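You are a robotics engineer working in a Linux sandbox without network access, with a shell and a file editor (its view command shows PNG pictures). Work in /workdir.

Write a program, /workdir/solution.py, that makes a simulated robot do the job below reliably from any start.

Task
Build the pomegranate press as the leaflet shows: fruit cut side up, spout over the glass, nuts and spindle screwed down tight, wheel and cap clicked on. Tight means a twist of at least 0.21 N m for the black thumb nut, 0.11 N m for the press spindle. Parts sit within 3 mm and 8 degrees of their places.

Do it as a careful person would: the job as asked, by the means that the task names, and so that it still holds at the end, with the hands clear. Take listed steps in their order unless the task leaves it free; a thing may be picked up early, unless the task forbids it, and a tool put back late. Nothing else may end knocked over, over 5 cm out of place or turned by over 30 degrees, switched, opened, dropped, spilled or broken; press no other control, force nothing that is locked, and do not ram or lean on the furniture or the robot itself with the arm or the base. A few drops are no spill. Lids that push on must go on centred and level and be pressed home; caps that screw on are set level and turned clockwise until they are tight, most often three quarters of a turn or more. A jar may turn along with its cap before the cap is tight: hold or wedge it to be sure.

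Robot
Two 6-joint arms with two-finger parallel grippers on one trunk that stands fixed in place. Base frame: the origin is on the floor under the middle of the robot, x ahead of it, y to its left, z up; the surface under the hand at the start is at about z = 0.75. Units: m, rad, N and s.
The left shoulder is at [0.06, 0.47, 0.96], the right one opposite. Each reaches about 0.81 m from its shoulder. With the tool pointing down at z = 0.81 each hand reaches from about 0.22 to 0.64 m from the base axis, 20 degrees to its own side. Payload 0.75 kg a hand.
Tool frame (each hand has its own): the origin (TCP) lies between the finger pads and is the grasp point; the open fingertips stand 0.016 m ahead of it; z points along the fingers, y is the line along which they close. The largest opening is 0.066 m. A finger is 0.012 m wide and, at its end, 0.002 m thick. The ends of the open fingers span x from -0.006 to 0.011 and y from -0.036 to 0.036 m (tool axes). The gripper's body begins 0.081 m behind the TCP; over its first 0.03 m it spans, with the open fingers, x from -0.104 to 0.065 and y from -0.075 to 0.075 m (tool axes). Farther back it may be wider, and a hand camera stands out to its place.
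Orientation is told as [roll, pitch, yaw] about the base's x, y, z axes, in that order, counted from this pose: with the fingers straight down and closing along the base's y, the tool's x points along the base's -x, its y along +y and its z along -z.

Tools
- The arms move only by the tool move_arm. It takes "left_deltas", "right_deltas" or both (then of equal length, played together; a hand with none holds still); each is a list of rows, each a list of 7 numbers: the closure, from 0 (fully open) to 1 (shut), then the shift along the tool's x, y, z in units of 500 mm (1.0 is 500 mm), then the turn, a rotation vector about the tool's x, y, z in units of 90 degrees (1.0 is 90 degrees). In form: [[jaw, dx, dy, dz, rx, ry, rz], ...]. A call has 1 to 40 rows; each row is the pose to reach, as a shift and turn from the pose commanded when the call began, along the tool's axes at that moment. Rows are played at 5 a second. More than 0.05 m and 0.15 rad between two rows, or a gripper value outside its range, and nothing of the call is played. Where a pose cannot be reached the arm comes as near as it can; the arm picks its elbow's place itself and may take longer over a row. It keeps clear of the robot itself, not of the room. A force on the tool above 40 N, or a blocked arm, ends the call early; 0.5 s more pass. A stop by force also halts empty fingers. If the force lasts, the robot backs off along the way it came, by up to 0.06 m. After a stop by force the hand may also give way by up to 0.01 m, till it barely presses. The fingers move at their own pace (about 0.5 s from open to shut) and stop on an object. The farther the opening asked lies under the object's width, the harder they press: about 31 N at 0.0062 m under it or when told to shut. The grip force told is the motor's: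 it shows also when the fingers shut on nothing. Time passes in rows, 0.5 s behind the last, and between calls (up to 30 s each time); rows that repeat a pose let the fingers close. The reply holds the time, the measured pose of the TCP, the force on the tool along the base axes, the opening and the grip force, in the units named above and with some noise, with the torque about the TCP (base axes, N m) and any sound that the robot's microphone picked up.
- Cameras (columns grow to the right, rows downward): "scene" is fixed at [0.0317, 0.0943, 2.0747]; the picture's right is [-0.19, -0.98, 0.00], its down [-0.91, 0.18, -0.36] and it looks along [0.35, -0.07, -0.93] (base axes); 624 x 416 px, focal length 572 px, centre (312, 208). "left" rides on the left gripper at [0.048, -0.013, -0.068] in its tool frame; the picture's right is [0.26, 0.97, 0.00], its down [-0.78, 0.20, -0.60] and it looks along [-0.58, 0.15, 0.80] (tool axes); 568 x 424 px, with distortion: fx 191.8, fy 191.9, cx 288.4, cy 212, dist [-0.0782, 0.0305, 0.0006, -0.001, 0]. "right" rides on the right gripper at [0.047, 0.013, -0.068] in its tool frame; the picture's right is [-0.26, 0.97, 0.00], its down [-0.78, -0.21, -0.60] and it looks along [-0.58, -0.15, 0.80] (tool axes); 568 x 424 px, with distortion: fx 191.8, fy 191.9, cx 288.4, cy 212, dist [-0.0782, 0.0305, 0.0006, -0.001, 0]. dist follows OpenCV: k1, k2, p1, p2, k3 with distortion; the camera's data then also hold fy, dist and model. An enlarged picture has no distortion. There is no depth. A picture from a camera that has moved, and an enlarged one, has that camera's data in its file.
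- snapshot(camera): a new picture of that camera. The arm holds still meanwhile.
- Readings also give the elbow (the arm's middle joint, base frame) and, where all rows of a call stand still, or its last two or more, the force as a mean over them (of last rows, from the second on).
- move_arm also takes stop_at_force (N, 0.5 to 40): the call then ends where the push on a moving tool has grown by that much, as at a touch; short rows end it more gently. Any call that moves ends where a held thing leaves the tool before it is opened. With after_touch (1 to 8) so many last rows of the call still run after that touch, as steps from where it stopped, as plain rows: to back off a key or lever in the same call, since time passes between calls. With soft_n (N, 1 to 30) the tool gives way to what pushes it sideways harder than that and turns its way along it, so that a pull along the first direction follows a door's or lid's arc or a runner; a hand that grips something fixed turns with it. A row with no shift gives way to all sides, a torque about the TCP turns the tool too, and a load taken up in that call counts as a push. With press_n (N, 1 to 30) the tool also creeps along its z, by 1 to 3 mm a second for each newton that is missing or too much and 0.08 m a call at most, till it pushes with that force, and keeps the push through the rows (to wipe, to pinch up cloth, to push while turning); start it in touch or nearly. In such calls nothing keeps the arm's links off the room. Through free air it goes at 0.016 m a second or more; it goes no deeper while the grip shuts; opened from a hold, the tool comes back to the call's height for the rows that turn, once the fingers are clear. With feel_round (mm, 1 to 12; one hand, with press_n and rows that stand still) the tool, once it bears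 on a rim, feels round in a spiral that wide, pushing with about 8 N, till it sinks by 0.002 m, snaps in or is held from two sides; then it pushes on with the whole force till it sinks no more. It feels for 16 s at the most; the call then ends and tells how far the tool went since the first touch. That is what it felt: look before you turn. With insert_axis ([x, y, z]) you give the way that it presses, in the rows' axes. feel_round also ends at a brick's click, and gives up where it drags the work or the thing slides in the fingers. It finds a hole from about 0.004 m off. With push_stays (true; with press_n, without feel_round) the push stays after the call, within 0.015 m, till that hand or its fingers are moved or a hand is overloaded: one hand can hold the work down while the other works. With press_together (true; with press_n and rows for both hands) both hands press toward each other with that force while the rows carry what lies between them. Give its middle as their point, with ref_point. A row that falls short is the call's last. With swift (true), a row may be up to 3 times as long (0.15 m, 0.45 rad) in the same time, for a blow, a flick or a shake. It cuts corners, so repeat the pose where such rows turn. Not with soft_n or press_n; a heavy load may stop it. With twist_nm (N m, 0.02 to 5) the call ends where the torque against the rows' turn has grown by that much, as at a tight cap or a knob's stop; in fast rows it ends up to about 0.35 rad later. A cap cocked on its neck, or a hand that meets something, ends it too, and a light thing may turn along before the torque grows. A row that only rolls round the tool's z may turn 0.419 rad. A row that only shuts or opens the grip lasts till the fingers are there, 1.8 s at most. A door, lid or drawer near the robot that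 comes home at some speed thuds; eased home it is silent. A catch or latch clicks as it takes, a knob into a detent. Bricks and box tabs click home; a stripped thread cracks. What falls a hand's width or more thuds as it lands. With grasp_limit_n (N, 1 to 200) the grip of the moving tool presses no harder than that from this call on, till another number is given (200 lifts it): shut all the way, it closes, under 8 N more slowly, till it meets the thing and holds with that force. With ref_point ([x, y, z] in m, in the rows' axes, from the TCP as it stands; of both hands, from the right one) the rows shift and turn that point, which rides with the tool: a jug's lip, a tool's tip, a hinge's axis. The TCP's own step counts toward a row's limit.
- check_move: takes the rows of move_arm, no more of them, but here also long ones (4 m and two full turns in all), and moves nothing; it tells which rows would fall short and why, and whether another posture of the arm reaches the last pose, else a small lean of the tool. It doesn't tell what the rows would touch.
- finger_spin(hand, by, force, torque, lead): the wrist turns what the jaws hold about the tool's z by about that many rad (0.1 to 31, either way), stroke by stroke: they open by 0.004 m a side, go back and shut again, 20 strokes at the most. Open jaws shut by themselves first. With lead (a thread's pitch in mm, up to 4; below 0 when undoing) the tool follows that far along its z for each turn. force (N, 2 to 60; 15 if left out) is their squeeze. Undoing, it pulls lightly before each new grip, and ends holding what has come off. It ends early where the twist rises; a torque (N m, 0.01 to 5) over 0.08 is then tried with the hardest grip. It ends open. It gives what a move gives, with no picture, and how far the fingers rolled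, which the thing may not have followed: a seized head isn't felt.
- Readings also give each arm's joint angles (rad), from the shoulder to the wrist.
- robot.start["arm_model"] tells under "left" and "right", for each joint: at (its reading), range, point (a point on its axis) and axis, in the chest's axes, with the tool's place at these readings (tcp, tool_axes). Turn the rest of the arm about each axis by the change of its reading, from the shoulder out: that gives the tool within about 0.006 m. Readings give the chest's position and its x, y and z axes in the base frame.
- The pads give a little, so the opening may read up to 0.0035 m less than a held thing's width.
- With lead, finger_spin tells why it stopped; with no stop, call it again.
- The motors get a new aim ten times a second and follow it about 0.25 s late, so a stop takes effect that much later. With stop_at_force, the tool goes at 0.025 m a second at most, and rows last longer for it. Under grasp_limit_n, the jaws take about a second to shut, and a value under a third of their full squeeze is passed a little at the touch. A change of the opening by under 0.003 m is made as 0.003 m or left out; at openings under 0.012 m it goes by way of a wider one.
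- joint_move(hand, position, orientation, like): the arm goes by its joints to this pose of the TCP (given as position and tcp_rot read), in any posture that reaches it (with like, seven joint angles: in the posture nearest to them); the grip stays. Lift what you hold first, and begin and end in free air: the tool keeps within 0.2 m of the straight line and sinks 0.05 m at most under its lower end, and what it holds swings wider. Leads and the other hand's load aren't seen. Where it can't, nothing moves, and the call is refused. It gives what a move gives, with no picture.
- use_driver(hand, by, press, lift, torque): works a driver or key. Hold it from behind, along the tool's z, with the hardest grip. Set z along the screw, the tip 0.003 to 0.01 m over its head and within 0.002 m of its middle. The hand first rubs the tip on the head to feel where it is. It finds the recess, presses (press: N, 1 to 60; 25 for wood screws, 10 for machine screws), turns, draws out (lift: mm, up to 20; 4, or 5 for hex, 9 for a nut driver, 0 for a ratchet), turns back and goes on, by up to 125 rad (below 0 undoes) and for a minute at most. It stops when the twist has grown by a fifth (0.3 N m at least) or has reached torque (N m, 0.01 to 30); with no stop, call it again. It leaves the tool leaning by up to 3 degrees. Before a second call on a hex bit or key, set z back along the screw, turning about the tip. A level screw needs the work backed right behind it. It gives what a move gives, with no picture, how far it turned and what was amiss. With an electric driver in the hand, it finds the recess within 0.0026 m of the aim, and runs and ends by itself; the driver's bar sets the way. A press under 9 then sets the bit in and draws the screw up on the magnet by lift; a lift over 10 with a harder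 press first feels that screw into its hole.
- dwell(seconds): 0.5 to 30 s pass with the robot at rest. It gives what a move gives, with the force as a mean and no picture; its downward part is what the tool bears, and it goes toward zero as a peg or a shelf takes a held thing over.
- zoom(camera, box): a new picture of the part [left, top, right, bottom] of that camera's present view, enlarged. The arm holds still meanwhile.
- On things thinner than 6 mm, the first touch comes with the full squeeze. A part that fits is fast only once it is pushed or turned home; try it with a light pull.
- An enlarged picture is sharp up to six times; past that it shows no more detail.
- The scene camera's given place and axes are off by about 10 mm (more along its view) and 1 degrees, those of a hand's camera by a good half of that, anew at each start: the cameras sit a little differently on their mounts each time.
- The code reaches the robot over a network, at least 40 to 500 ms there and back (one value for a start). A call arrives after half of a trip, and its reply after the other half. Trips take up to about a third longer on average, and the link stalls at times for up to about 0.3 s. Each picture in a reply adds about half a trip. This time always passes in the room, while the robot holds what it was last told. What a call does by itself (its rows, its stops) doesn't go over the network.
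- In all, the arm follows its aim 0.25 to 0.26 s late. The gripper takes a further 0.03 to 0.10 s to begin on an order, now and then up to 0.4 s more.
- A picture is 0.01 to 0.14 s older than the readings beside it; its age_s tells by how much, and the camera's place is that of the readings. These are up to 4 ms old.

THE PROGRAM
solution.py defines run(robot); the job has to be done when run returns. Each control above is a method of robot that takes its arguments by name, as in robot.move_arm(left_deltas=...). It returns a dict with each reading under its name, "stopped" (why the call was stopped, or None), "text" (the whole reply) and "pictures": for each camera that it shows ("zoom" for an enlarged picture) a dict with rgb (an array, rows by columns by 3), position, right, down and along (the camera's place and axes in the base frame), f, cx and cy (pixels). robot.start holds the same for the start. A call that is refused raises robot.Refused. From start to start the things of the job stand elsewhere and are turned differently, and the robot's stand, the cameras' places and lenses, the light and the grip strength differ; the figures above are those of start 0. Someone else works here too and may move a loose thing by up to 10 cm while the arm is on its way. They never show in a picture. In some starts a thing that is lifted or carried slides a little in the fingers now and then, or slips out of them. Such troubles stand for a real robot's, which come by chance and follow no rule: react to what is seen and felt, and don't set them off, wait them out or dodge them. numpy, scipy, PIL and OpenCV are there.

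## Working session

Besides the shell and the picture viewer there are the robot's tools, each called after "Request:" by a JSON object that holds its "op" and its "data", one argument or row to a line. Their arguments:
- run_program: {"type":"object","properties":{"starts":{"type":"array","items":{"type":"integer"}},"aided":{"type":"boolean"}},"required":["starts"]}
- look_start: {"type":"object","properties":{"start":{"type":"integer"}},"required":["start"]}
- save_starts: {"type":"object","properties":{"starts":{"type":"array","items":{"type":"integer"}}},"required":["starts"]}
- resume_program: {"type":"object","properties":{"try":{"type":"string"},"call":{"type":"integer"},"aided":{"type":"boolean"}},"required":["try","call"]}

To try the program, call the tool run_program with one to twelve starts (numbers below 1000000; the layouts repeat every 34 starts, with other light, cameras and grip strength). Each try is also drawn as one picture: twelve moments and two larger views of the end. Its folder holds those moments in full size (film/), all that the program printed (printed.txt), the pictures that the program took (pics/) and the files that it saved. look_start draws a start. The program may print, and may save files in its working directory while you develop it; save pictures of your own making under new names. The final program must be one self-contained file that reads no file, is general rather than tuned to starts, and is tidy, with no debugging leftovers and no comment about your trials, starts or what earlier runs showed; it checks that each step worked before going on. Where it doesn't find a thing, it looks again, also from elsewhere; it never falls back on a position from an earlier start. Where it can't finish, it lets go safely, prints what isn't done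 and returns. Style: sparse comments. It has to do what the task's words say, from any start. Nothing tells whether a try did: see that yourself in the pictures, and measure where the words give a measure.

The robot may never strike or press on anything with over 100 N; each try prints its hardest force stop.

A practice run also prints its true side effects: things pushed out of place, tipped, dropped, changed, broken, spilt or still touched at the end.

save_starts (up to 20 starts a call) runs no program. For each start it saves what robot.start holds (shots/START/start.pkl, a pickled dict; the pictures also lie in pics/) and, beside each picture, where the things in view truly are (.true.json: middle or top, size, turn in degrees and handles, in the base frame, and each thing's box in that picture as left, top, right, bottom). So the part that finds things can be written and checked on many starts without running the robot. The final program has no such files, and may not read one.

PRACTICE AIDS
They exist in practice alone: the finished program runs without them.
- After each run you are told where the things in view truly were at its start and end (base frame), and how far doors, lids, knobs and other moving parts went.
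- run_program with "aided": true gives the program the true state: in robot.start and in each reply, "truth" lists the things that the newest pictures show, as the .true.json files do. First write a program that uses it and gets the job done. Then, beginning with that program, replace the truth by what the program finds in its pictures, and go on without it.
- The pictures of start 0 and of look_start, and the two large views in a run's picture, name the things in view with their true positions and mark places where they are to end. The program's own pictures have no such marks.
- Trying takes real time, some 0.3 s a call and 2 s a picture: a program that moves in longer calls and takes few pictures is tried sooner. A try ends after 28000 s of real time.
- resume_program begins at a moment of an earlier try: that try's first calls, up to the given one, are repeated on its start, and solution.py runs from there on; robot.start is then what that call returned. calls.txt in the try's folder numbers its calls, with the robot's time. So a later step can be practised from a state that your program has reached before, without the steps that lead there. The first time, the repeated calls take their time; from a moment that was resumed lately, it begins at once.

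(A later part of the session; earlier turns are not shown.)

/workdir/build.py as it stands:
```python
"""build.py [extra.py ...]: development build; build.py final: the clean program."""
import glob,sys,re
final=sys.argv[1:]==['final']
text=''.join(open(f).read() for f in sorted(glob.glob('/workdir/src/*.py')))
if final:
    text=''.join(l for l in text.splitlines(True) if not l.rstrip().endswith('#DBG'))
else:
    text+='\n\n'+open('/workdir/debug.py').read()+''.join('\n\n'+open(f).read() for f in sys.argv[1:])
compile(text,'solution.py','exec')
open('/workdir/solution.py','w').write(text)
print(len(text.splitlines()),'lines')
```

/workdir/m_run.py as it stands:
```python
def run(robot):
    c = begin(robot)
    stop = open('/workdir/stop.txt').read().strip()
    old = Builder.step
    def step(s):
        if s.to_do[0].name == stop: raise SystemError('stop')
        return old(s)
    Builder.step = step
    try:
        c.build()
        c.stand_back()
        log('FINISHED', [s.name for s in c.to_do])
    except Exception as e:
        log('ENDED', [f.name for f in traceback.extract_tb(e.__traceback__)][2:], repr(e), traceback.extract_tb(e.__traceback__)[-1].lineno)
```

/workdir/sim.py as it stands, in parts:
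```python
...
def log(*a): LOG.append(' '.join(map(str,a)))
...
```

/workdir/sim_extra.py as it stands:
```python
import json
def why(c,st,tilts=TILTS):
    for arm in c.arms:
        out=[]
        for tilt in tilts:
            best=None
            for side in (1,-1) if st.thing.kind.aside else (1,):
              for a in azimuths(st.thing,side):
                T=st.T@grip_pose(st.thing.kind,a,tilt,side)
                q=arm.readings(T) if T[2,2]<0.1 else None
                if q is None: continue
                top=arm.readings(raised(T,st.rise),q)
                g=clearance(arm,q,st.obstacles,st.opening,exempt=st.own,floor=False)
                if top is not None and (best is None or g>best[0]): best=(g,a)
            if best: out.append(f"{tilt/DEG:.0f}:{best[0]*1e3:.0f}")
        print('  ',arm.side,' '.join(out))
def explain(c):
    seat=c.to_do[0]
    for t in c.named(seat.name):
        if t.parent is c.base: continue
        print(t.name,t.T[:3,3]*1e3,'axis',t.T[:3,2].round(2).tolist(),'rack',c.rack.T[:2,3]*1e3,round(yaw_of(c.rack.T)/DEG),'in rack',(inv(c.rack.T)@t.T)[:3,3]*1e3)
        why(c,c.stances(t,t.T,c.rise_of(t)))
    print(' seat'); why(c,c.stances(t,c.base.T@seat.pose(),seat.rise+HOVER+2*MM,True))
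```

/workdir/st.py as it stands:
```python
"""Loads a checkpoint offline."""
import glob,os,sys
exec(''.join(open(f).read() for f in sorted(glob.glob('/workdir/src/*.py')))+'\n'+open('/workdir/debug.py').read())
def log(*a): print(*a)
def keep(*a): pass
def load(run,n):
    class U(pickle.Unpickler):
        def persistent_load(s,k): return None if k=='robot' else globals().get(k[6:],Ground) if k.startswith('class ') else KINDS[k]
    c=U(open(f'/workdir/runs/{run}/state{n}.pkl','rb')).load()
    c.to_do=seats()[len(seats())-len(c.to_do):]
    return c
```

Request:
{"op": "run_program", "data": {
  "starts": [1,2,3,4,5,6,7,8,9,10,11,12],
  "aided": true
}}

```text
start 1: the program ran to its end; ended at 2058 s after 1242 calls; force stops 1, the hardest at 45 N; side effects: none; picture: runs/042_start1/film.png
truly, at the start (base frame, m): red press base middle [0.594, -0.047, 0.846], turned -96.0 degrees; small juice glass middle [0.409, -0.005, 0.771], turned -175.0 degrees; small steel strainer middle [0.323, -0.051, 0.761], turned 116.0 degrees; steel juice pan middle [0.481, 0.162, 0.76], turned -103.0 degrees; white drain disc middle [0.329, 0.133, 0.754], turned 20.0 degrees; pomegranate half middle [0.341, 0.302, 0.763], turned 5.0 degrees; perforated press basket middle [0.54, 0.294, 0.775], turned 107.0 degrees; black press plate middle [0.445, 0.279, 0.765], turned -13.0 degrees; red crossbar middle [0.398, -0.2, 0.763], turned 62.0 degrees; press column middle [0.562, -0.208, 0.83], turned -95.0 degrees; brass washer middle [0.507, -0.219, 0.77], turned -95.0 degrees; press column middle [0.557, -0.263, 0.83], turned -95.0 degrees; brass washer middle [0.503, -0.279, 0.77], turned -95.0 degrees; black thumb nut middle [0.415, -0.327, 0.758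], turned -44.0 degrees; black thumb nut middle [0.403, -0.074, 0.758], turned 54.0 degrees; press spindle middle [0.502, -0.39, 0.764], turned -65.0 degrees
truly, at the end (base frame, m): red press base middle [0.349, -0.036, 0.846], turned -92.0 degrees; small juice glass middle [0.294, -0.035, 0.787], turned -117.0 degrees; small steel strainer middle [0.294, -0.035, 0.806], turned 61.0 degrees; steel juice pan middle [0.36, -0.037, 0.832], turned -92.0 degrees; white drain disc middle [0.377, -0.037, 0.83], turned 33.0 degrees; pomegranate half middle [0.377, -0.038, 0.848], turned 49.0 degrees; perforated press basket middle [0.378, -0.037, 0.851], turned 101.0 degrees; black press plate middle [0.377, -0.036, 0.877], turned 1.0 degrees; red crossbar middle [0.378, -0.037, 0.919], turned 89.0 degrees; press column middle [0.376, -0.109, 0.836], turned -92.0 degrees; brass washer middle [0.38, 0.035, 0.922], turned -92.0 degrees; press column middle [0.38, 0.035, 0.836], turned -132.0 degrees; brass washer middle [0.375, -0.108, 0.922], turned -92.0 degrees; black thumb nut middle [0.379, 0.035, 0.932], turned -101.0 degrees; black thumb nut middle [0.375, -0.109, 0.932], turned 43.0 degrees; black hand wheel middle [0.378, -0.037, 0.959], turned 159.0 degrees

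start 2: the program ran to its end; ended at 184 s after 164 calls; force stops 0; side effects: none; picture: runs/042_start2/film.png
truly, at the start (base frame, m): red press base middle [0.474, 0.009, 0.846], turned -89.0 degrees; small juice glass middle [0.629, 0.06, 0.771], turned -80.0 degrees; small steel strainer middle [0.315, -0.006, 0.761], turned -46.0 degrees; steel juice pan middle [0.587, 0.171, 0.76], turned -93.0 degrees; white drain disc middle [0.334, 0.177, 0.754], turned -70.0 degrees; pomegranate half middle [0.399, 0.275, 0.763], turned 23.0 degrees; perforated press basket middle [0.747, 0.257, 0.775], turned -112.0 degrees; black press plate middle [0.582, 0.326, 0.765], turned 13.0 degrees; red crossbar middle [0.406, -0.219, 0.763], turned -90.0 degrees; press column middle [0.519, -0.131, 0.83], turned -86.0 degrees; brass washer middle [0.467, -0.15, 0.77], turned -86.0 degrees; press column middle [0.522, -0.186, 0.83], turned -86.0 degrees; brass washer middle [0.471, -0.21, 0.77], turned -86.0 degrees; black thumb nut middle [0.621, -0.197, 0.758], turned 131.0 degrees; black thumb nut middle [0.348, -0.159, 0.758], turned -53.0 degrees; press spindle middle [0.594, -0.067, 0.761], turned -51.0 degrees
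truly, at the end (base frame, m): red press base middle [0.474, 0.009, 0.846], turned -89.0 degrees; small juice glass middle [0.629, 0.06, 0.771], turned -80.0 degrees; small steel strainer middle [0.295, -0.12, 0.761], turned -46.0 degrees; steel juice pan middle [0.587, 0.171, 0.76], turned -93.0 degrees; white drain disc middle [0.334, 0.177, 0.754], turned -70.0 degrees; pomegranate half middle [0.399, 0.275, 0.763], turned 23.0 degrees; perforated press basket middle [0.747, 0.257, 0.775], turned -112.0 degrees; black press plate middle [0.582, 0.326, 0.765], turned 13.0 degrees; red crossbar middle [0.406, -0.219, 0.763], turned -90.0 degrees; press column middle [0.519, -0.131, 0.83], turned -86.0 degrees; brass washer middle [0.467, -0.15, 0.77], turned -86.0 degrees; press column middle [0.522, -0.186, 0.83], turned -86.0 degrees; brass washer middle [0.471, -0.21, 0.77], turned -86.0 degrees; black thumb nut middle [0.621, -0.197, 0.758], turned 131.0 degrees; black thumb nut middle [0.348, -0.159, 0.758], turned -53.0 degrees; press spindle middle [0.594, -0.067, 0.761], turned -51.0 degrees
Setback with the glass: there is no place to put the spindle aside
Setback with the glass: there is no place to put the spindle aside
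Setback with the glass: there is no place to put the spindle aside
Setback with the glass: there is no place to put the spindle aside
Setback with the glass: there is no place to put the spindle aside
Setback with the glass: there is no place to put the spindle aside
Setback with the glass: there is no place to put the spindle aside

start 3: the program ran to its end; ended at 1985 s after 1122 calls; force stops 0; side effects: none; picture: runs/042_start3/film.png
truly, at the start (base frame, m): red press base middle [0.502, 0.0, 0.846], turned -90.0 degrees; small juice glass middle [0.312, 0.089, 0.771], turned 97.0 degrees; small steel strainer middle [0.635, -0.08, 0.761], turned 31.0 degrees; steel juice pan middle [0.555, 0.176, 0.76], turned -110.0 degrees; white drain disc middle [0.42, 0.324, 0.754], turned -21.0 degrees; pomegranate half middle [0.398, 0.192, 0.763], turned -39.0 degrees; perforated press basket middle [0.646, 0.354, 0.775], turned -69.0 degrees; black press plate middle [0.538, 0.314, 0.765], turned 165.0 degrees; red crossbar middle [0.41, -0.235, 0.763], turned -90.0 degrees; press column middle [0.517, -0.179, 0.83], turned -88.0 degrees; brass washer middle [0.465, -0.196, 0.77], turned -88.0 degrees; press column middle [0.519, -0.234, 0.83], turned -88.0 degrees; brass washer middle [0.467, -0.256, 0.77], turned -88.0 degrees; black thumb nut middle [0.627, -0.216, 0.758], turned 79.0 degrees; black thumb nut middle [0.324, -0.175, 0.758], turned 170.0 degrees; press spindle middle [0.364, -0.102, 0.762], turned -28.0 degrees
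truly, at the end (base frame, m): red press base middle [0.352, 0.034, 0.846], turned -87.0 degrees; small juice glass middle [0.297, 0.031, 0.787], turned 101.0 degrees; small steel strainer middle [0.297, 0.031, 0.806], turned 5.0 degrees; steel juice pan middle [0.364, 0.034, 0.832], turned -87.0 degrees; white drain disc middle [0.381, 0.035, 0.83], turned -18.0 degrees; pomegranate half middle [0.381, 0.035, 0.848], turned -20.0 degrees; perforated press basket middle [0.381, 0.036, 0.851], turned -74.0 degrees; black press plate middle [0.382, 0.036, 0.877], turned 169.0 degrees; red crossbar middle [0.381, 0.035, 0.919], turned 93.0 degrees; press column middle [0.385, -0.036, 0.836], turned -80.0 degrees; press column middle [0.377, 0.107, 0.836], turned -154.0 degrees; brass washer middle [0.377, 0.108, 0.922], turned -111.0 degrees; black thumb nut middle [0.376, 0.107, 0.932], turned 52.0 degrees; black thumb nut middle [0.384, -0.037, 0.932], turned 159.0 degrees; press spindle middle [0.381, 0.035, 0.926], turned 52.0 degrees; black hand wheel middle [0.381, 0.035, 0.959], turned 105.0 degrees
Setback with the spindle: the spindle has shifted
Setback with the spindle: the spindle has shifted
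Setback with the spindle: the spindle has shifted
Setback with the spindle: row 6 steps farther than a row can; nothing moved

start 4: the program ran to its end; ended at 2130 s after 1228 calls; force stops 0; side effects: none; picture: runs/042_start4/film.png
truly, at the start (base frame, m): red press base middle [0.479, -0.013, 0.846], turned -93.0 degrees; small juice glass middle [0.309, 0.183, 0.771], turned -28.0 degrees; small steel strainer middle [0.322, 0.01, 0.761], turned 88.0 degrees; steel juice pan middle [0.59, 0.162, 0.76], turned -95.0 degrees; white drain disc middle [0.448, 0.35, 0.754], turned -121.0 degrees; pomegranate half middle [0.332, 0.29, 0.763], turned 89.0 degrees; perforated press basket middle [0.467, 0.23, 0.775], turned -179.0 degrees; black press plate middle [0.655, 0.338, 0.765], turned -13.0 degrees; red crossbar middle [0.415, -0.224, 0.763], turned -88.0 degrees; press column middle [0.545, -0.16, 0.83], turned -90.0 degrees; brass washer middle [0.492, -0.175, 0.77], turned -90.0 degrees; press column middle [0.545, -0.215, 0.83], turned -90.0 degrees; brass washer middle [0.492, -0.235, 0.77], turned -90.0 degrees; black thumb nut middle [0.386, 0.124, 0.758], turned 27.0 degrees; black thumb nut middle [0.621, -0.121, 0.758], turned -128.0 degrees; press spindle middle [0.428, -0.349, 0.762], turned 20.0 degrees
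truly, at the end (base frame, m): red press base middle [0.337, -0.023, 0.846], turned -95.0 degrees; small juice glass middle [0.283, -0.019, 0.787], turned -33.0 degrees; small steel strainer middle [0.282, -0.019, 0.806], turned 69.0 degrees; steel juice pan middle [0.348, -0.025, 0.832], turned -93.0 degrees; white drain disc middle [0.365, -0.027, 0.83], turned -126.0 degrees; pomegranate half middle [0.365, -0.026, 0.848], turned 114.0 degrees; perforated press basket middle [0.365, -0.026, 0.851], turned -179.0 degrees; black press plate middle [0.365, -0.027, 0.877], turned -4.0 degrees; red crossbar middle [0.365, -0.026, 0.919], turned -95.0 degrees; press column middle [0.359, -0.098, 0.836], turned -100.0 degrees; brass washer middle [0.371, 0.046, 0.922], turned -97.0 degrees; press column middle [0.371, 0.046, 0.836], turned -130.0 degrees; brass washer middle [0.359, -0.097, 0.922], turned -96.0 degrees; black thumb nut middle [0.371, 0.046, 0.932], turned 10.0 degrees; black thumb nut middle [0.359, -0.097, 0.932], turned -176.0 degrees; press spindle middle [0.365, -0.026, 0.926], turned 163.0 degrees
Setback with the glass: the strainer is not where it was

start 5: the program ran to its end; ended at 1772 s after 1253 calls; force stops 0; side effects: none; picture: runs/042_start5/film.png
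truly, at the start (base frame, m): red press base middle [0.502, 0.0, 0.846], turned -90.0 degrees; small juice glass middle [0.333, 0.073, 0.771], turned 55.0 degrees; small steel strainer middle [0.319, -0.082, 0.761], turned 161.0 degrees; steel juice pan middle [0.501, 0.223, 0.76], turned -86.0 degrees; white drain disc middle [0.323, 0.194, 0.754], turned 124.0 degrees; pomegranate half middle [0.349, 0.366, 0.763], turned 98.0 degrees; perforated press basket middle [0.605, 0.336, 0.775], turned 30.0 degrees; black press plate middle [0.444, 0.357, 0.765], turned -3.0 degrees; red crossbar middle [0.451, -0.206, 0.763], turned -112.0 degrees; press column middle [0.644, -0.173, 0.83], turned -105.0 degrees; brass washer middle [0.589, -0.174, 0.77], turned -105.0 degrees; press column middle [0.63, -0.227, 0.83], turned -105.0 degrees; brass washer middle [0.574, -0.232, 0.77], turned -105.0 degrees; black thumb nut middle [0.639, 0.068, 0.758], turned 88.0 degrees; black thumb nut middle [0.335, -0.28, 0.758], turned -128.0 degrees; press spindle middle [0.644, -0.076, 0.762], turned 82.0 degrees
truly, at the end (base frame, m): red press base middle [0.347, -0.032, 0.846], turned -91.0 degrees; small juice glass middle [0.291, -0.03, 0.787], turned 48.0 degrees; small steel strainer middle [0.291, -0.03, 0.806], turned 131.0 degrees; steel juice pan middle [0.357, -0.032, 0.832], turned -91.0 degrees; white drain disc middle [0.373, -0.032, 0.83], turned 132.0 degrees; pomegranate half middle [0.371, -0.031, 0.848], turned 130.0 degrees; perforated press basket middle [0.373, -0.032, 0.851], turned 21.0 degrees; black press plate middle [0.374, -0.033, 0.877], turned 10.0 degrees; red crossbar middle [0.375, -0.032, 0.919], turned -92.0 degrees; press column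 middle [0.374, -0.105, 0.836], turned -112.0 degrees; press column middle [0.377, 0.039, 0.836], turned -131.0 degrees; black thumb nut middle [0.373, -0.104, 0.932], turned 88.0 degrees; black thumb nut middle [0.377, 0.04, 0.932], turned -173.0 degrees; press spindle middle [0.644, -0.076, 0.762], turned 82.0 degrees; black hand wheel middle [0.336, -0.206, 0.76], turned 75.0 degrees; red centre cap middle [0.484, 0.14, 0.757], turned 121.0 degrees
Setback with the pan: the pan does not sit right
Setback with the spindle: the right arm cannot go there
Setback with the spindle: no way is found to bring the spindle to its place
Setback with the spindle: the right arm cannot go there
Setback with the spindle: the right arm cannot go there
Setback with the spindle: the right arm cannot go there
Setback with the spindle: the right arm cannot go there
Setback with the spindle: no way is found to bring the spindle to its place

start 6: the program ran to its end; ended at 2142 s after 1385 calls; force stops 0; side effects: none; picture: runs/042_start6/film.png
truly, at the start (base frame, m): red press base middle [0.561, 0.12, 0.846], turned -98.0 degrees; small juice glass middle [0.374, 0.184, 0.771], turned -16.0 degrees; small steel strainer middle [0.331, 0.003, 0.761], turned -77.0 degrees; steel juice pan middle [0.504, 0.331, 0.76], turned -18.0 degrees; white drain disc middle [0.335, 0.284, 0.754], turned -156.0 degrees; pomegranate half middle [0.35, 0.379, 0.763], turned 79.0 degrees; perforated press basket middle [0.48, 0.462, 0.775], turned -104.0 degrees; black press plate middle [0.373, 0.469, 0.765], turned 30.0 degrees; red crossbar middle [0.41, -0.135, 0.763], turned -90.0 degrees; press column middle [0.533, -0.076, 0.83], turned -96.0 degrees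; brass washer middle [0.479, -0.086, 0.77], turned -96.0 degrees; press column middle [0.528, -0.131, 0.83], turned -96.0 degrees; brass washer middle [0.473, -0.146, 0.77], turned -96.0 degrees; black thumb nut middle [0.412, 0.086, 0.758], turned 10.0 degrees; black thumb nut middle [0.426, -0.001, 0.758], turned -128.0 degrees; press spindle middle [0.639, -0.085, 0.762], turned -41.0 degrees
truly, at the end (base frame, m): red press base middle [0.351, 0.138, 0.846], turned -85.0 degrees; small juice glass middle [0.297, 0.134, 0.787], turned -132.0 degrees; small steel strainer middle [0.297, 0.135, 0.806], turned -12.0 degrees; steel juice pan middle [0.363, 0.139, 0.832], turned -87.0 degrees; white drain disc middle [0.381, 0.14, 0.83], turned 179.0 degrees; pomegranate half middle [0.38, 0.14, 0.848], turned 54.0 degrees; perforated press basket middle [0.381, 0.14, 0.851], turned -94.0 degrees; black press plate middle [0.38, 0.141, 0.877], turned 35.0 degrees; red crossbar middle [0.38, 0.141, 0.919], turned -85.0 degrees; brass washer middle [0.374, 0.212, 0.922], turned -154.0 degrees; press column middle [0.385, 0.068, 0.836], turned -101.0 degrees; brass washer middle [0.386, 0.069, 0.922], turned -109.0 degrees; black thumb nut middle [0.374, 0.212, 0.932], turned -58.0 degrees; black thumb nut middle [0.385, 0.069, 0.932], turned -149.0 degrees; black hand wheel middle [0.38, 0.141, 0.959], turned -154.0 degrees; red centre cap middle [0.38, 0.141, 0.97], turned 138.0 degrees
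Setback with the glass: the nut is not where it was

start 7: the program ran to its end; ended at 2406 s after 1345 calls; force stops 0; side effects: none; picture: runs/042_start7/film.png
truly, at the start (base frame, m): red press base middle [0.52, -0.002, 0.846], turned -100.0 degrees; small juice glass middle [0.301, 0.086, 0.771], turned -47.0 degrees; small steel strainer middle [0.323, 0.193, 0.761], turned 118.0 degrees; steel juice pan middle [0.567, 0.191, 0.76], turned -84.0 degrees; white drain disc middle [0.475, 0.332, 0.754], turned 150.0 degrees; pomegranate half middle [0.431, 0.174, 0.763], turned 177.0 degrees; perforated press basket middle [0.631, 0.346, 0.775], turned -38.0 degrees; black press plate middle [0.33, 0.294, 0.765], turned -58.0 degrees; red crossbar middle [0.437, -0.22, 0.763], turned -74.0 degrees; press column middle [0.593, -0.172, 0.83], turned -75.0 degrees; brass washer middle [0.545, -0.2, 0.77], turned -75.0 degrees; press column middle [0.607, -0.225, 0.83], turned -75.0 degrees; brass washer middle [0.561, -0.258, 0.77], turned -75.0 degrees; black thumb nut middle [0.33, -0.038, 0.758], turned 44.0 degrees; black thumb nut middle [0.322, -0.218, 0.758], turned -102.0 degrees; press spindle middle [0.683, -0.321, 0.766], turned -14.0 degrees
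truly, at the end (base frame, m): red press base middle [0.345, 0.034, 0.846], turned -87.0 degrees; small juice glass middle [0.29, 0.031, 0.787], turned -173.0 degrees; small steel strainer middle [0.291, 0.031, 0.806], turned 121.0 degrees; steel juice pan middle [0.357, 0.034, 0.832], turned -87.0 degrees; white drain disc middle [0.375, 0.035, 0.83], turned 152.0 degrees; pomegranate half middle [0.374, 0.033, 0.848], turned 179.0 degrees; perforated press basket middle [0.374, 0.034, 0.851], turned -42.0 degrees; black press plate middle [0.374, 0.035, 0.877], turned -56.0 degrees; red crossbar middle [0.374, 0.035, 0.919], turned 93.0 degrees; press column middle [0.377, -0.036, 0.836], turned -42.0 degrees; brass washer middle [0.377, -0.037, 0.922], turned -63.0 degrees; press column middle [0.37, 0.107, 0.836], turned -110.0 degrees; black thumb nut middle [0.377, -0.037, 0.932], turned 35.0 degrees; black thumb nut middle [0.37, 0.107, 0.932], turned -170.0 degrees; black hand wheel middle [0.374, 0.035, 0.959], turned 168.0 degrees; red centre cap middle [0.374, 0.035, 0.97], turned -138.0 degrees
Setback with the glass: the glass is not where it was

start 8: the program ran to its end; ended at 1936 s after 1114 calls; force stops 0; side effects: none; picture: runs/042_start8/film.png
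truly, at the start (base frame, m): red press base middle [0.547, 0.078, 0.846], turned -104.0 degrees; small juice glass middle [0.358, 0.161, 0.771], turned -18.0 degrees; small steel strainer middle [0.358, 0.08, 0.761], turned -69.0 degrees; steel juice pan middle [0.619, 0.339, 0.76], turned 166.0 degrees; white drain disc middle [0.435, 0.269, 0.754], turned 137.0 degrees; pomegranate half middle [0.312, 0.309, 0.763], turned -83.0 degrees; perforated press basket middle [0.466, 0.392, 0.775], turned 135.0 degrees; black press plate middle [0.323, 0.402, 0.765], turned 74.0 degrees; red crossbar middle [0.41, -0.185, 0.763], turned -90.0 degrees; press column middle [0.549, -0.109, 0.83], turned -88.0 degrees; brass washer middle [0.496, -0.126, 0.77], turned -88.0 degrees; press column middle [0.551, -0.164, 0.83], turned -88.0 degrees; brass washer middle [0.498, -0.186, 0.77], turned -88.0 degrees; black thumb nut middle [0.314, -0.046, 0.758], turned 178.0 degrees; black thumb nut middle [0.33, -0.137, 0.758], turned 149.0 degrees; press spindle middle [0.481, -0.228, 0.766], turned -177.0 degrees
truly, at the end (base frame, m): red press base middle [0.342, 0.035, 0.846], turned -94.0 degrees; small juice glass middle [0.287, 0.039, 0.787], turned -53.0 degrees; small steel strainer middle [0.287, 0.039, 0.806], turned -117.0 degrees; steel juice pan middle [0.353, 0.033, 0.832], turned -93.0 degrees; white drain disc middle [0.37, 0.032, 0.83], turned 133.0 degrees; pomegranate half middle [0.369, 0.033, 0.848], turned -87.0 degrees; perforated press basket middle [0.37, 0.033, 0.851], turned 126.0 degrees; black press plate middle [0.37, 0.032, 0.877], turned 70.0 degrees; red crossbar middle [0.37, 0.033, 0.919], turned -94.0 degrees; press column middle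 [0.365, -0.039, 0.836], turned -71.0 degrees; brass washer middle [0.365, -0.039, 0.922], turned -94.0 degrees; press column middle [0.375, 0.104, 0.836], turned -118.0 degrees; brass washer middle [0.376, 0.105, 0.922], turned -94.0 degrees; black thumb nut middle [0.376, 0.105, 0.932], turned 165.0 degrees; black thumb nut middle [0.365, -0.039, 0.932], turned 132.0 degrees; press spindle middle [0.37, 0.033, 0.926], turned -76.0 degrees

start 9: the program ran to its end; ended at 2264 s after 1199 calls; force stops 0; side effects: none; picture: runs/042_start9/film.png
truly, at the start (base frame, m): red press base middle [0.497, -0.014, 0.846], turned -90.0 degrees; small juice glass middle [0.305, 0.084, 0.771], turned -95.0 degrees; small steel strainer middle [0.346, 0.003, 0.761], turned -139.0 degrees; steel juice pan middle [0.585, 0.214, 0.76], turned -90.0 degrees; white drain disc middle [0.456, 0.2, 0.754], turned -108.0 degrees; pomegranate half middle [0.326, 0.256, 0.763], turned -41.0 degrees; perforated press basket middle [0.658, 0.085, 0.775], turned 173.0 degrees; black press plate middle [0.537, 0.332, 0.765], turned -69.0 degrees; red crossbar middle [0.426, -0.246, 0.763], turned -90.0 degrees; press column middle [0.534, -0.168, 0.83], turned -88.0 degrees; brass washer middle [0.482, -0.185, 0.77], turned -88.0 degrees; press column middle [0.536, -0.223, 0.83], turned -88.0 degrees; brass washer middle [0.484, -0.245, 0.77], turned -88.0 degrees; black thumb nut middle [0.336, -0.16, 0.758], turned -39.0 degrees; black thumb nut middle [0.616, -0.175, 0.758], turned 169.0 degrees; press spindle middle [0.51, -0.357, 0.762], turned 176.0 degrees
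truly, at the end (base frame, m): red press base middle [0.355, 0.033, 0.846], turned -84.0 degrees; small juice glass middle [0.3, 0.027, 0.787], turned -101.0 degrees; small steel strainer middle [0.301, 0.027, 0.806], turned -87.0 degrees; steel juice pan middle [0.366, 0.034, 0.832], turned -85.0 degrees; white drain disc middle [0.383, 0.035, 0.83], turned -103.0 degrees; pomegranate half middle [0.383, 0.034, 0.848], turned -34.0 degrees; perforated press basket middle [0.382, 0.035, 0.851], turned -171.0 degrees; black press plate middle [0.382, 0.035, 0.877], turned -62.0 degrees; red crossbar middle [0.383, 0.035, 0.919], turned 96.0 degrees; press column middle [0.39, -0.036, 0.836], turned -75.0 degrees; press column middle [0.376, 0.107, 0.836], turned -129.0 degrees; brass washer middle [0.376, 0.108, 0.922], turned -108.0 degrees; black thumb nut middle [0.376, 0.108, 0.932], turned -72.0 degrees; black thumb nut middle [0.39, -0.036, 0.932], turned 160.0 degrees; press spindle middle [0.383, 0.035, 0.926], turned -178.0 degrees; black hand wheel middle [0.383, 0.035, 0.959], turned -153.0 degrees
Setback with the spindle: the press is not where it was

start 10: the program ran to its end; ended at 1880 s after 1116 calls; force stops 0; side effects: none; picture: runs/042_start10/film.png
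truly, at the start (base frame, m): red press base middle [0.511, -0.009, 0.846], turned -97.0 degrees; small juice glass middle [0.347, 0.37, 0.771], turned -102.0 degrees; small steel strainer middle [0.484, 0.267, 0.761], turned -33.0 degrees; steel juice pan middle [0.519, 0.165, 0.76], turned -91.0 degrees; white drain disc middle [0.348, 0.16, 0.754], turned -122.0 degrees; pomegranate half middle [0.308, 0.284, 0.763], turned -92.0 degrees; perforated press basket middle [0.637, 0.349, 0.775], turned 64.0 degrees; black press plate middle [0.447, 0.363, 0.765], turned -46.0 degrees; red crossbar middle [0.41, -0.244, 0.763], turned -82.0 degrees; press column middle [0.536, -0.169, 0.83], turned -84.0 degrees; brass washer middle [0.485, -0.189, 0.77], turned -84.0 degrees; press column middle [0.542, -0.223, 0.83], turned -84.0 degrees; brass washer middle [0.491, -0.249, 0.77], turned -84.0 degrees; black thumb nut middle [0.314, -0.193, 0.758], turned -105.0 degrees; black thumb nut middle [0.614, -0.165, 0.758], turned 177.0 degrees; press spindle middle [0.514, -0.35, 0.765], turned -8.0 degrees
truly, at the end (base frame, m): red press base middle [0.349, -0.042, 0.846], turned -92.0 degrees; small juice glass middle [0.295, -0.04, 0.787], turned -105.0 degrees; small steel strainer middle [0.295, -0.04, 0.806], turned -44.0 degrees; steel juice pan middle [0.361, -0.043, 0.832], turned -92.0 degrees; white drain disc middle [0.378, -0.043, 0.83], turned -124.0 degrees; pomegranate half middle [0.377, -0.043, 0.848], turned -34.0 degrees; perforated press basket middle [0.379, -0.045, 0.851], turned 56.0 degrees; black press plate middle [0.378, -0.044, 0.877], turned -33.0 degrees; red crossbar middle [0.378, -0.043, 0.919], turned -93.0 degrees; press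 column middle [0.374, -0.116, 0.836], turned -70.0 degrees; brass washer middle [0.381, 0.029, 0.922], turned -72.0 degrees; press column middle [0.381, 0.028, 0.836], turned -131.0 degrees; brass washer middle [0.374, -0.115, 0.922], turned -68.0 degrees; black thumb nut middle [0.38, 0.028, 0.932], turned -147.0 degrees; black thumb nut middle [0.374, -0.115, 0.932], turned 162.0 degrees; press spindle middle [0.378, -0.043, 0.926], turned 169.0 degrees
Setback with the pan: the pan has left the fingers
Setback with the crossbar: the crossbar has shifted
Setback with the spindle: the spindle has shifted
Setback with the spindle: the spindle has shifted

start 11: the program ran to its end; ended at 2161 s after 1184 calls; force stops 0; side effects: none; picture: runs/042_start11/film.png
truly, at the start (base frame, m): red press base middle [0.514, -0.007, 0.846], turned -87.0 degrees; small juice glass middle [0.432, 0.23, 0.771], turned -12.0 degrees; small steel strainer middle [0.357, 0.12, 0.761], turned 138.0 degrees; steel juice pan middle [0.594, 0.222, 0.76], turned -52.0 degrees; white drain disc middle [0.346, 0.368, 0.754], turned 115.0 degrees; pomegranate half middle [0.308, 0.27, 0.763], turned -84.0 degrees; perforated press basket middle [0.607, 0.361, 0.775], turned 27.0 degrees; black press plate middle [0.433, 0.349, 0.765], turned -10.0 degrees; red crossbar middle [0.402, -0.25, 0.763], turned -92.0 degrees; press column middle [0.541, -0.164, 0.83], turned -85.0 degrees; brass washer middle [0.49, -0.184, 0.77], turned -85.0 degrees; press column middle [0.546, -0.219, 0.83], turned -85.0 degrees; brass washer middle [0.495, -0.244, 0.77], turned -85.0 degrees; black thumb nut middle [0.624, -0.151, 0.758], turned -161.0 degrees; black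 thumb nut middle [0.309, -0.21, 0.758], turned 7.0 degrees; press spindle middle [0.385, 0.025, 0.762], turned -75.0 degrees
truly, at the end (base frame, m): red press base middle [0.341, -0.031, 0.846], turned -92.0 degrees; small juice glass middle [0.286, -0.028, 0.787], turned -29.0 degrees; small steel strainer middle [0.286, -0.029, 0.806], turned 107.0 degrees; steel juice pan middle [0.352, -0.032, 0.832], turned -92.0 degrees; white drain disc middle [0.369, -0.032, 0.83], turned 143.0 degrees; pomegranate half middle [0.368, -0.033, 0.848], turned -40.0 degrees; perforated press basket middle [0.369, -0.033, 0.851], turned 20.0 degrees; black press plate middle [0.369, -0.033, 0.877], turned 4.0 degrees; red crossbar middle [0.369, -0.031, 0.919], turned -92.0 degrees; press column middle [0.367, -0.103, 0.836], turned -72.0 degrees; brass washer middle [0.367, -0.103, 0.922], turned -89.0 degrees; press column middle [0.372, 0.04, 0.836], turned -131.0 degrees; black thumb nut middle [0.367, -0.104, 0.932], turned -174.0 degrees; black thumb nut middle [0.372, 0.04, 0.932], turned -54.0 degrees; press spindle middle [0.369, -0.031, 0.926], turned -167.0 degrees; black hand wheel middle [0.369, -0.031, 0.959], turned -147.0 degrees

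start 12: the program ran to its end; ended at 1887 s after 1137 calls; force stops 0; side effects: none; picture: runs/042_start12/film.png
truly, at the start (base frame, m): red press base middle [0.523, 0.142, 0.846], turned -88.0 degrees; small juice glass middle [0.297, 0.441, 0.771], turned 28.0 degrees; small steel strainer middle [0.348, 0.209, 0.761], turned -71.0 degrees; steel juice pan middle [0.527, 0.338, 0.76], turned -63.0 degrees; white drain disc middle [0.382, 0.298, 0.754], turned -105.0 degrees; pomegranate half middle [0.43, 0.522, 0.763], turned 81.0 degrees; perforated press basket middle [0.526, 0.471, 0.775], turned 161.0 degrees; black press plate middle [0.4, 0.436, 0.765], turned 178.0 degrees; red crossbar middle [0.367, -0.073, 0.763], turned -91.0 degrees; press column middle [0.491, -0.004, 0.83], turned -91.0 degrees; brass washer middle [0.437, -0.019, 0.77], turned -91.0 degrees; press column middle [0.49, -0.059, 0.83], turned -91.0 degrees; brass washer middle [0.436, -0.079, 0.77], turned -91.0 degrees; black thumb nut middle [0.323, 0.091, 0.758], turned -10.0 degrees; black thumb nut middle [0.581, -0.133, 0.758], turned 125.0 degrees; press spindle middle [0.439, -0.125, 0.771], turned 43.0 degrees
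truly, at the end (base frame, m): red press base middle [0.305, 0.127, 0.846], turned -84.0 degrees; small juice glass middle [0.25, 0.12, 0.787], turned 4.0 degrees; small steel strainer middle [0.251, 0.121, 0.806], turned -69.0 degrees; steel juice pan middle [0.317, 0.128, 0.832], turned -84.0 degrees; white drain disc middle [0.333, 0.129, 0.83], turned -84.0 degrees; pomegranate half middle [0.333, 0.13, 0.848], turned 72.0 degrees; perforated press basket middle [0.333, 0.13, 0.851], turned 160.0 degrees; black press plate middle [0.334, 0.129, 0.877], turned -175.0 degrees; red crossbar middle [0.333, 0.129, 0.919], turned -84.0 degrees; press column middle [0.326, 0.201, 0.836], turned -122.0 degrees; brass washer middle [0.325, 0.201, 0.922], turned -109.0 degrees; press column middle [0.341, 0.059, 0.836], turned -84.0 degrees; brass washer middle [0.341, 0.059, 0.922], turned -107.0 degrees; black thumb nut middle [0.325, 0.201, 0.932], turned -16.0 degrees; black thumb nut middle [0.341, 0.058, 0.932], turned 119.0 degrees; press spindle middle [0.333, 0.129, 0.926], turned -151.0 degrees
Setback with the crossbar: no free way for the left arm
```

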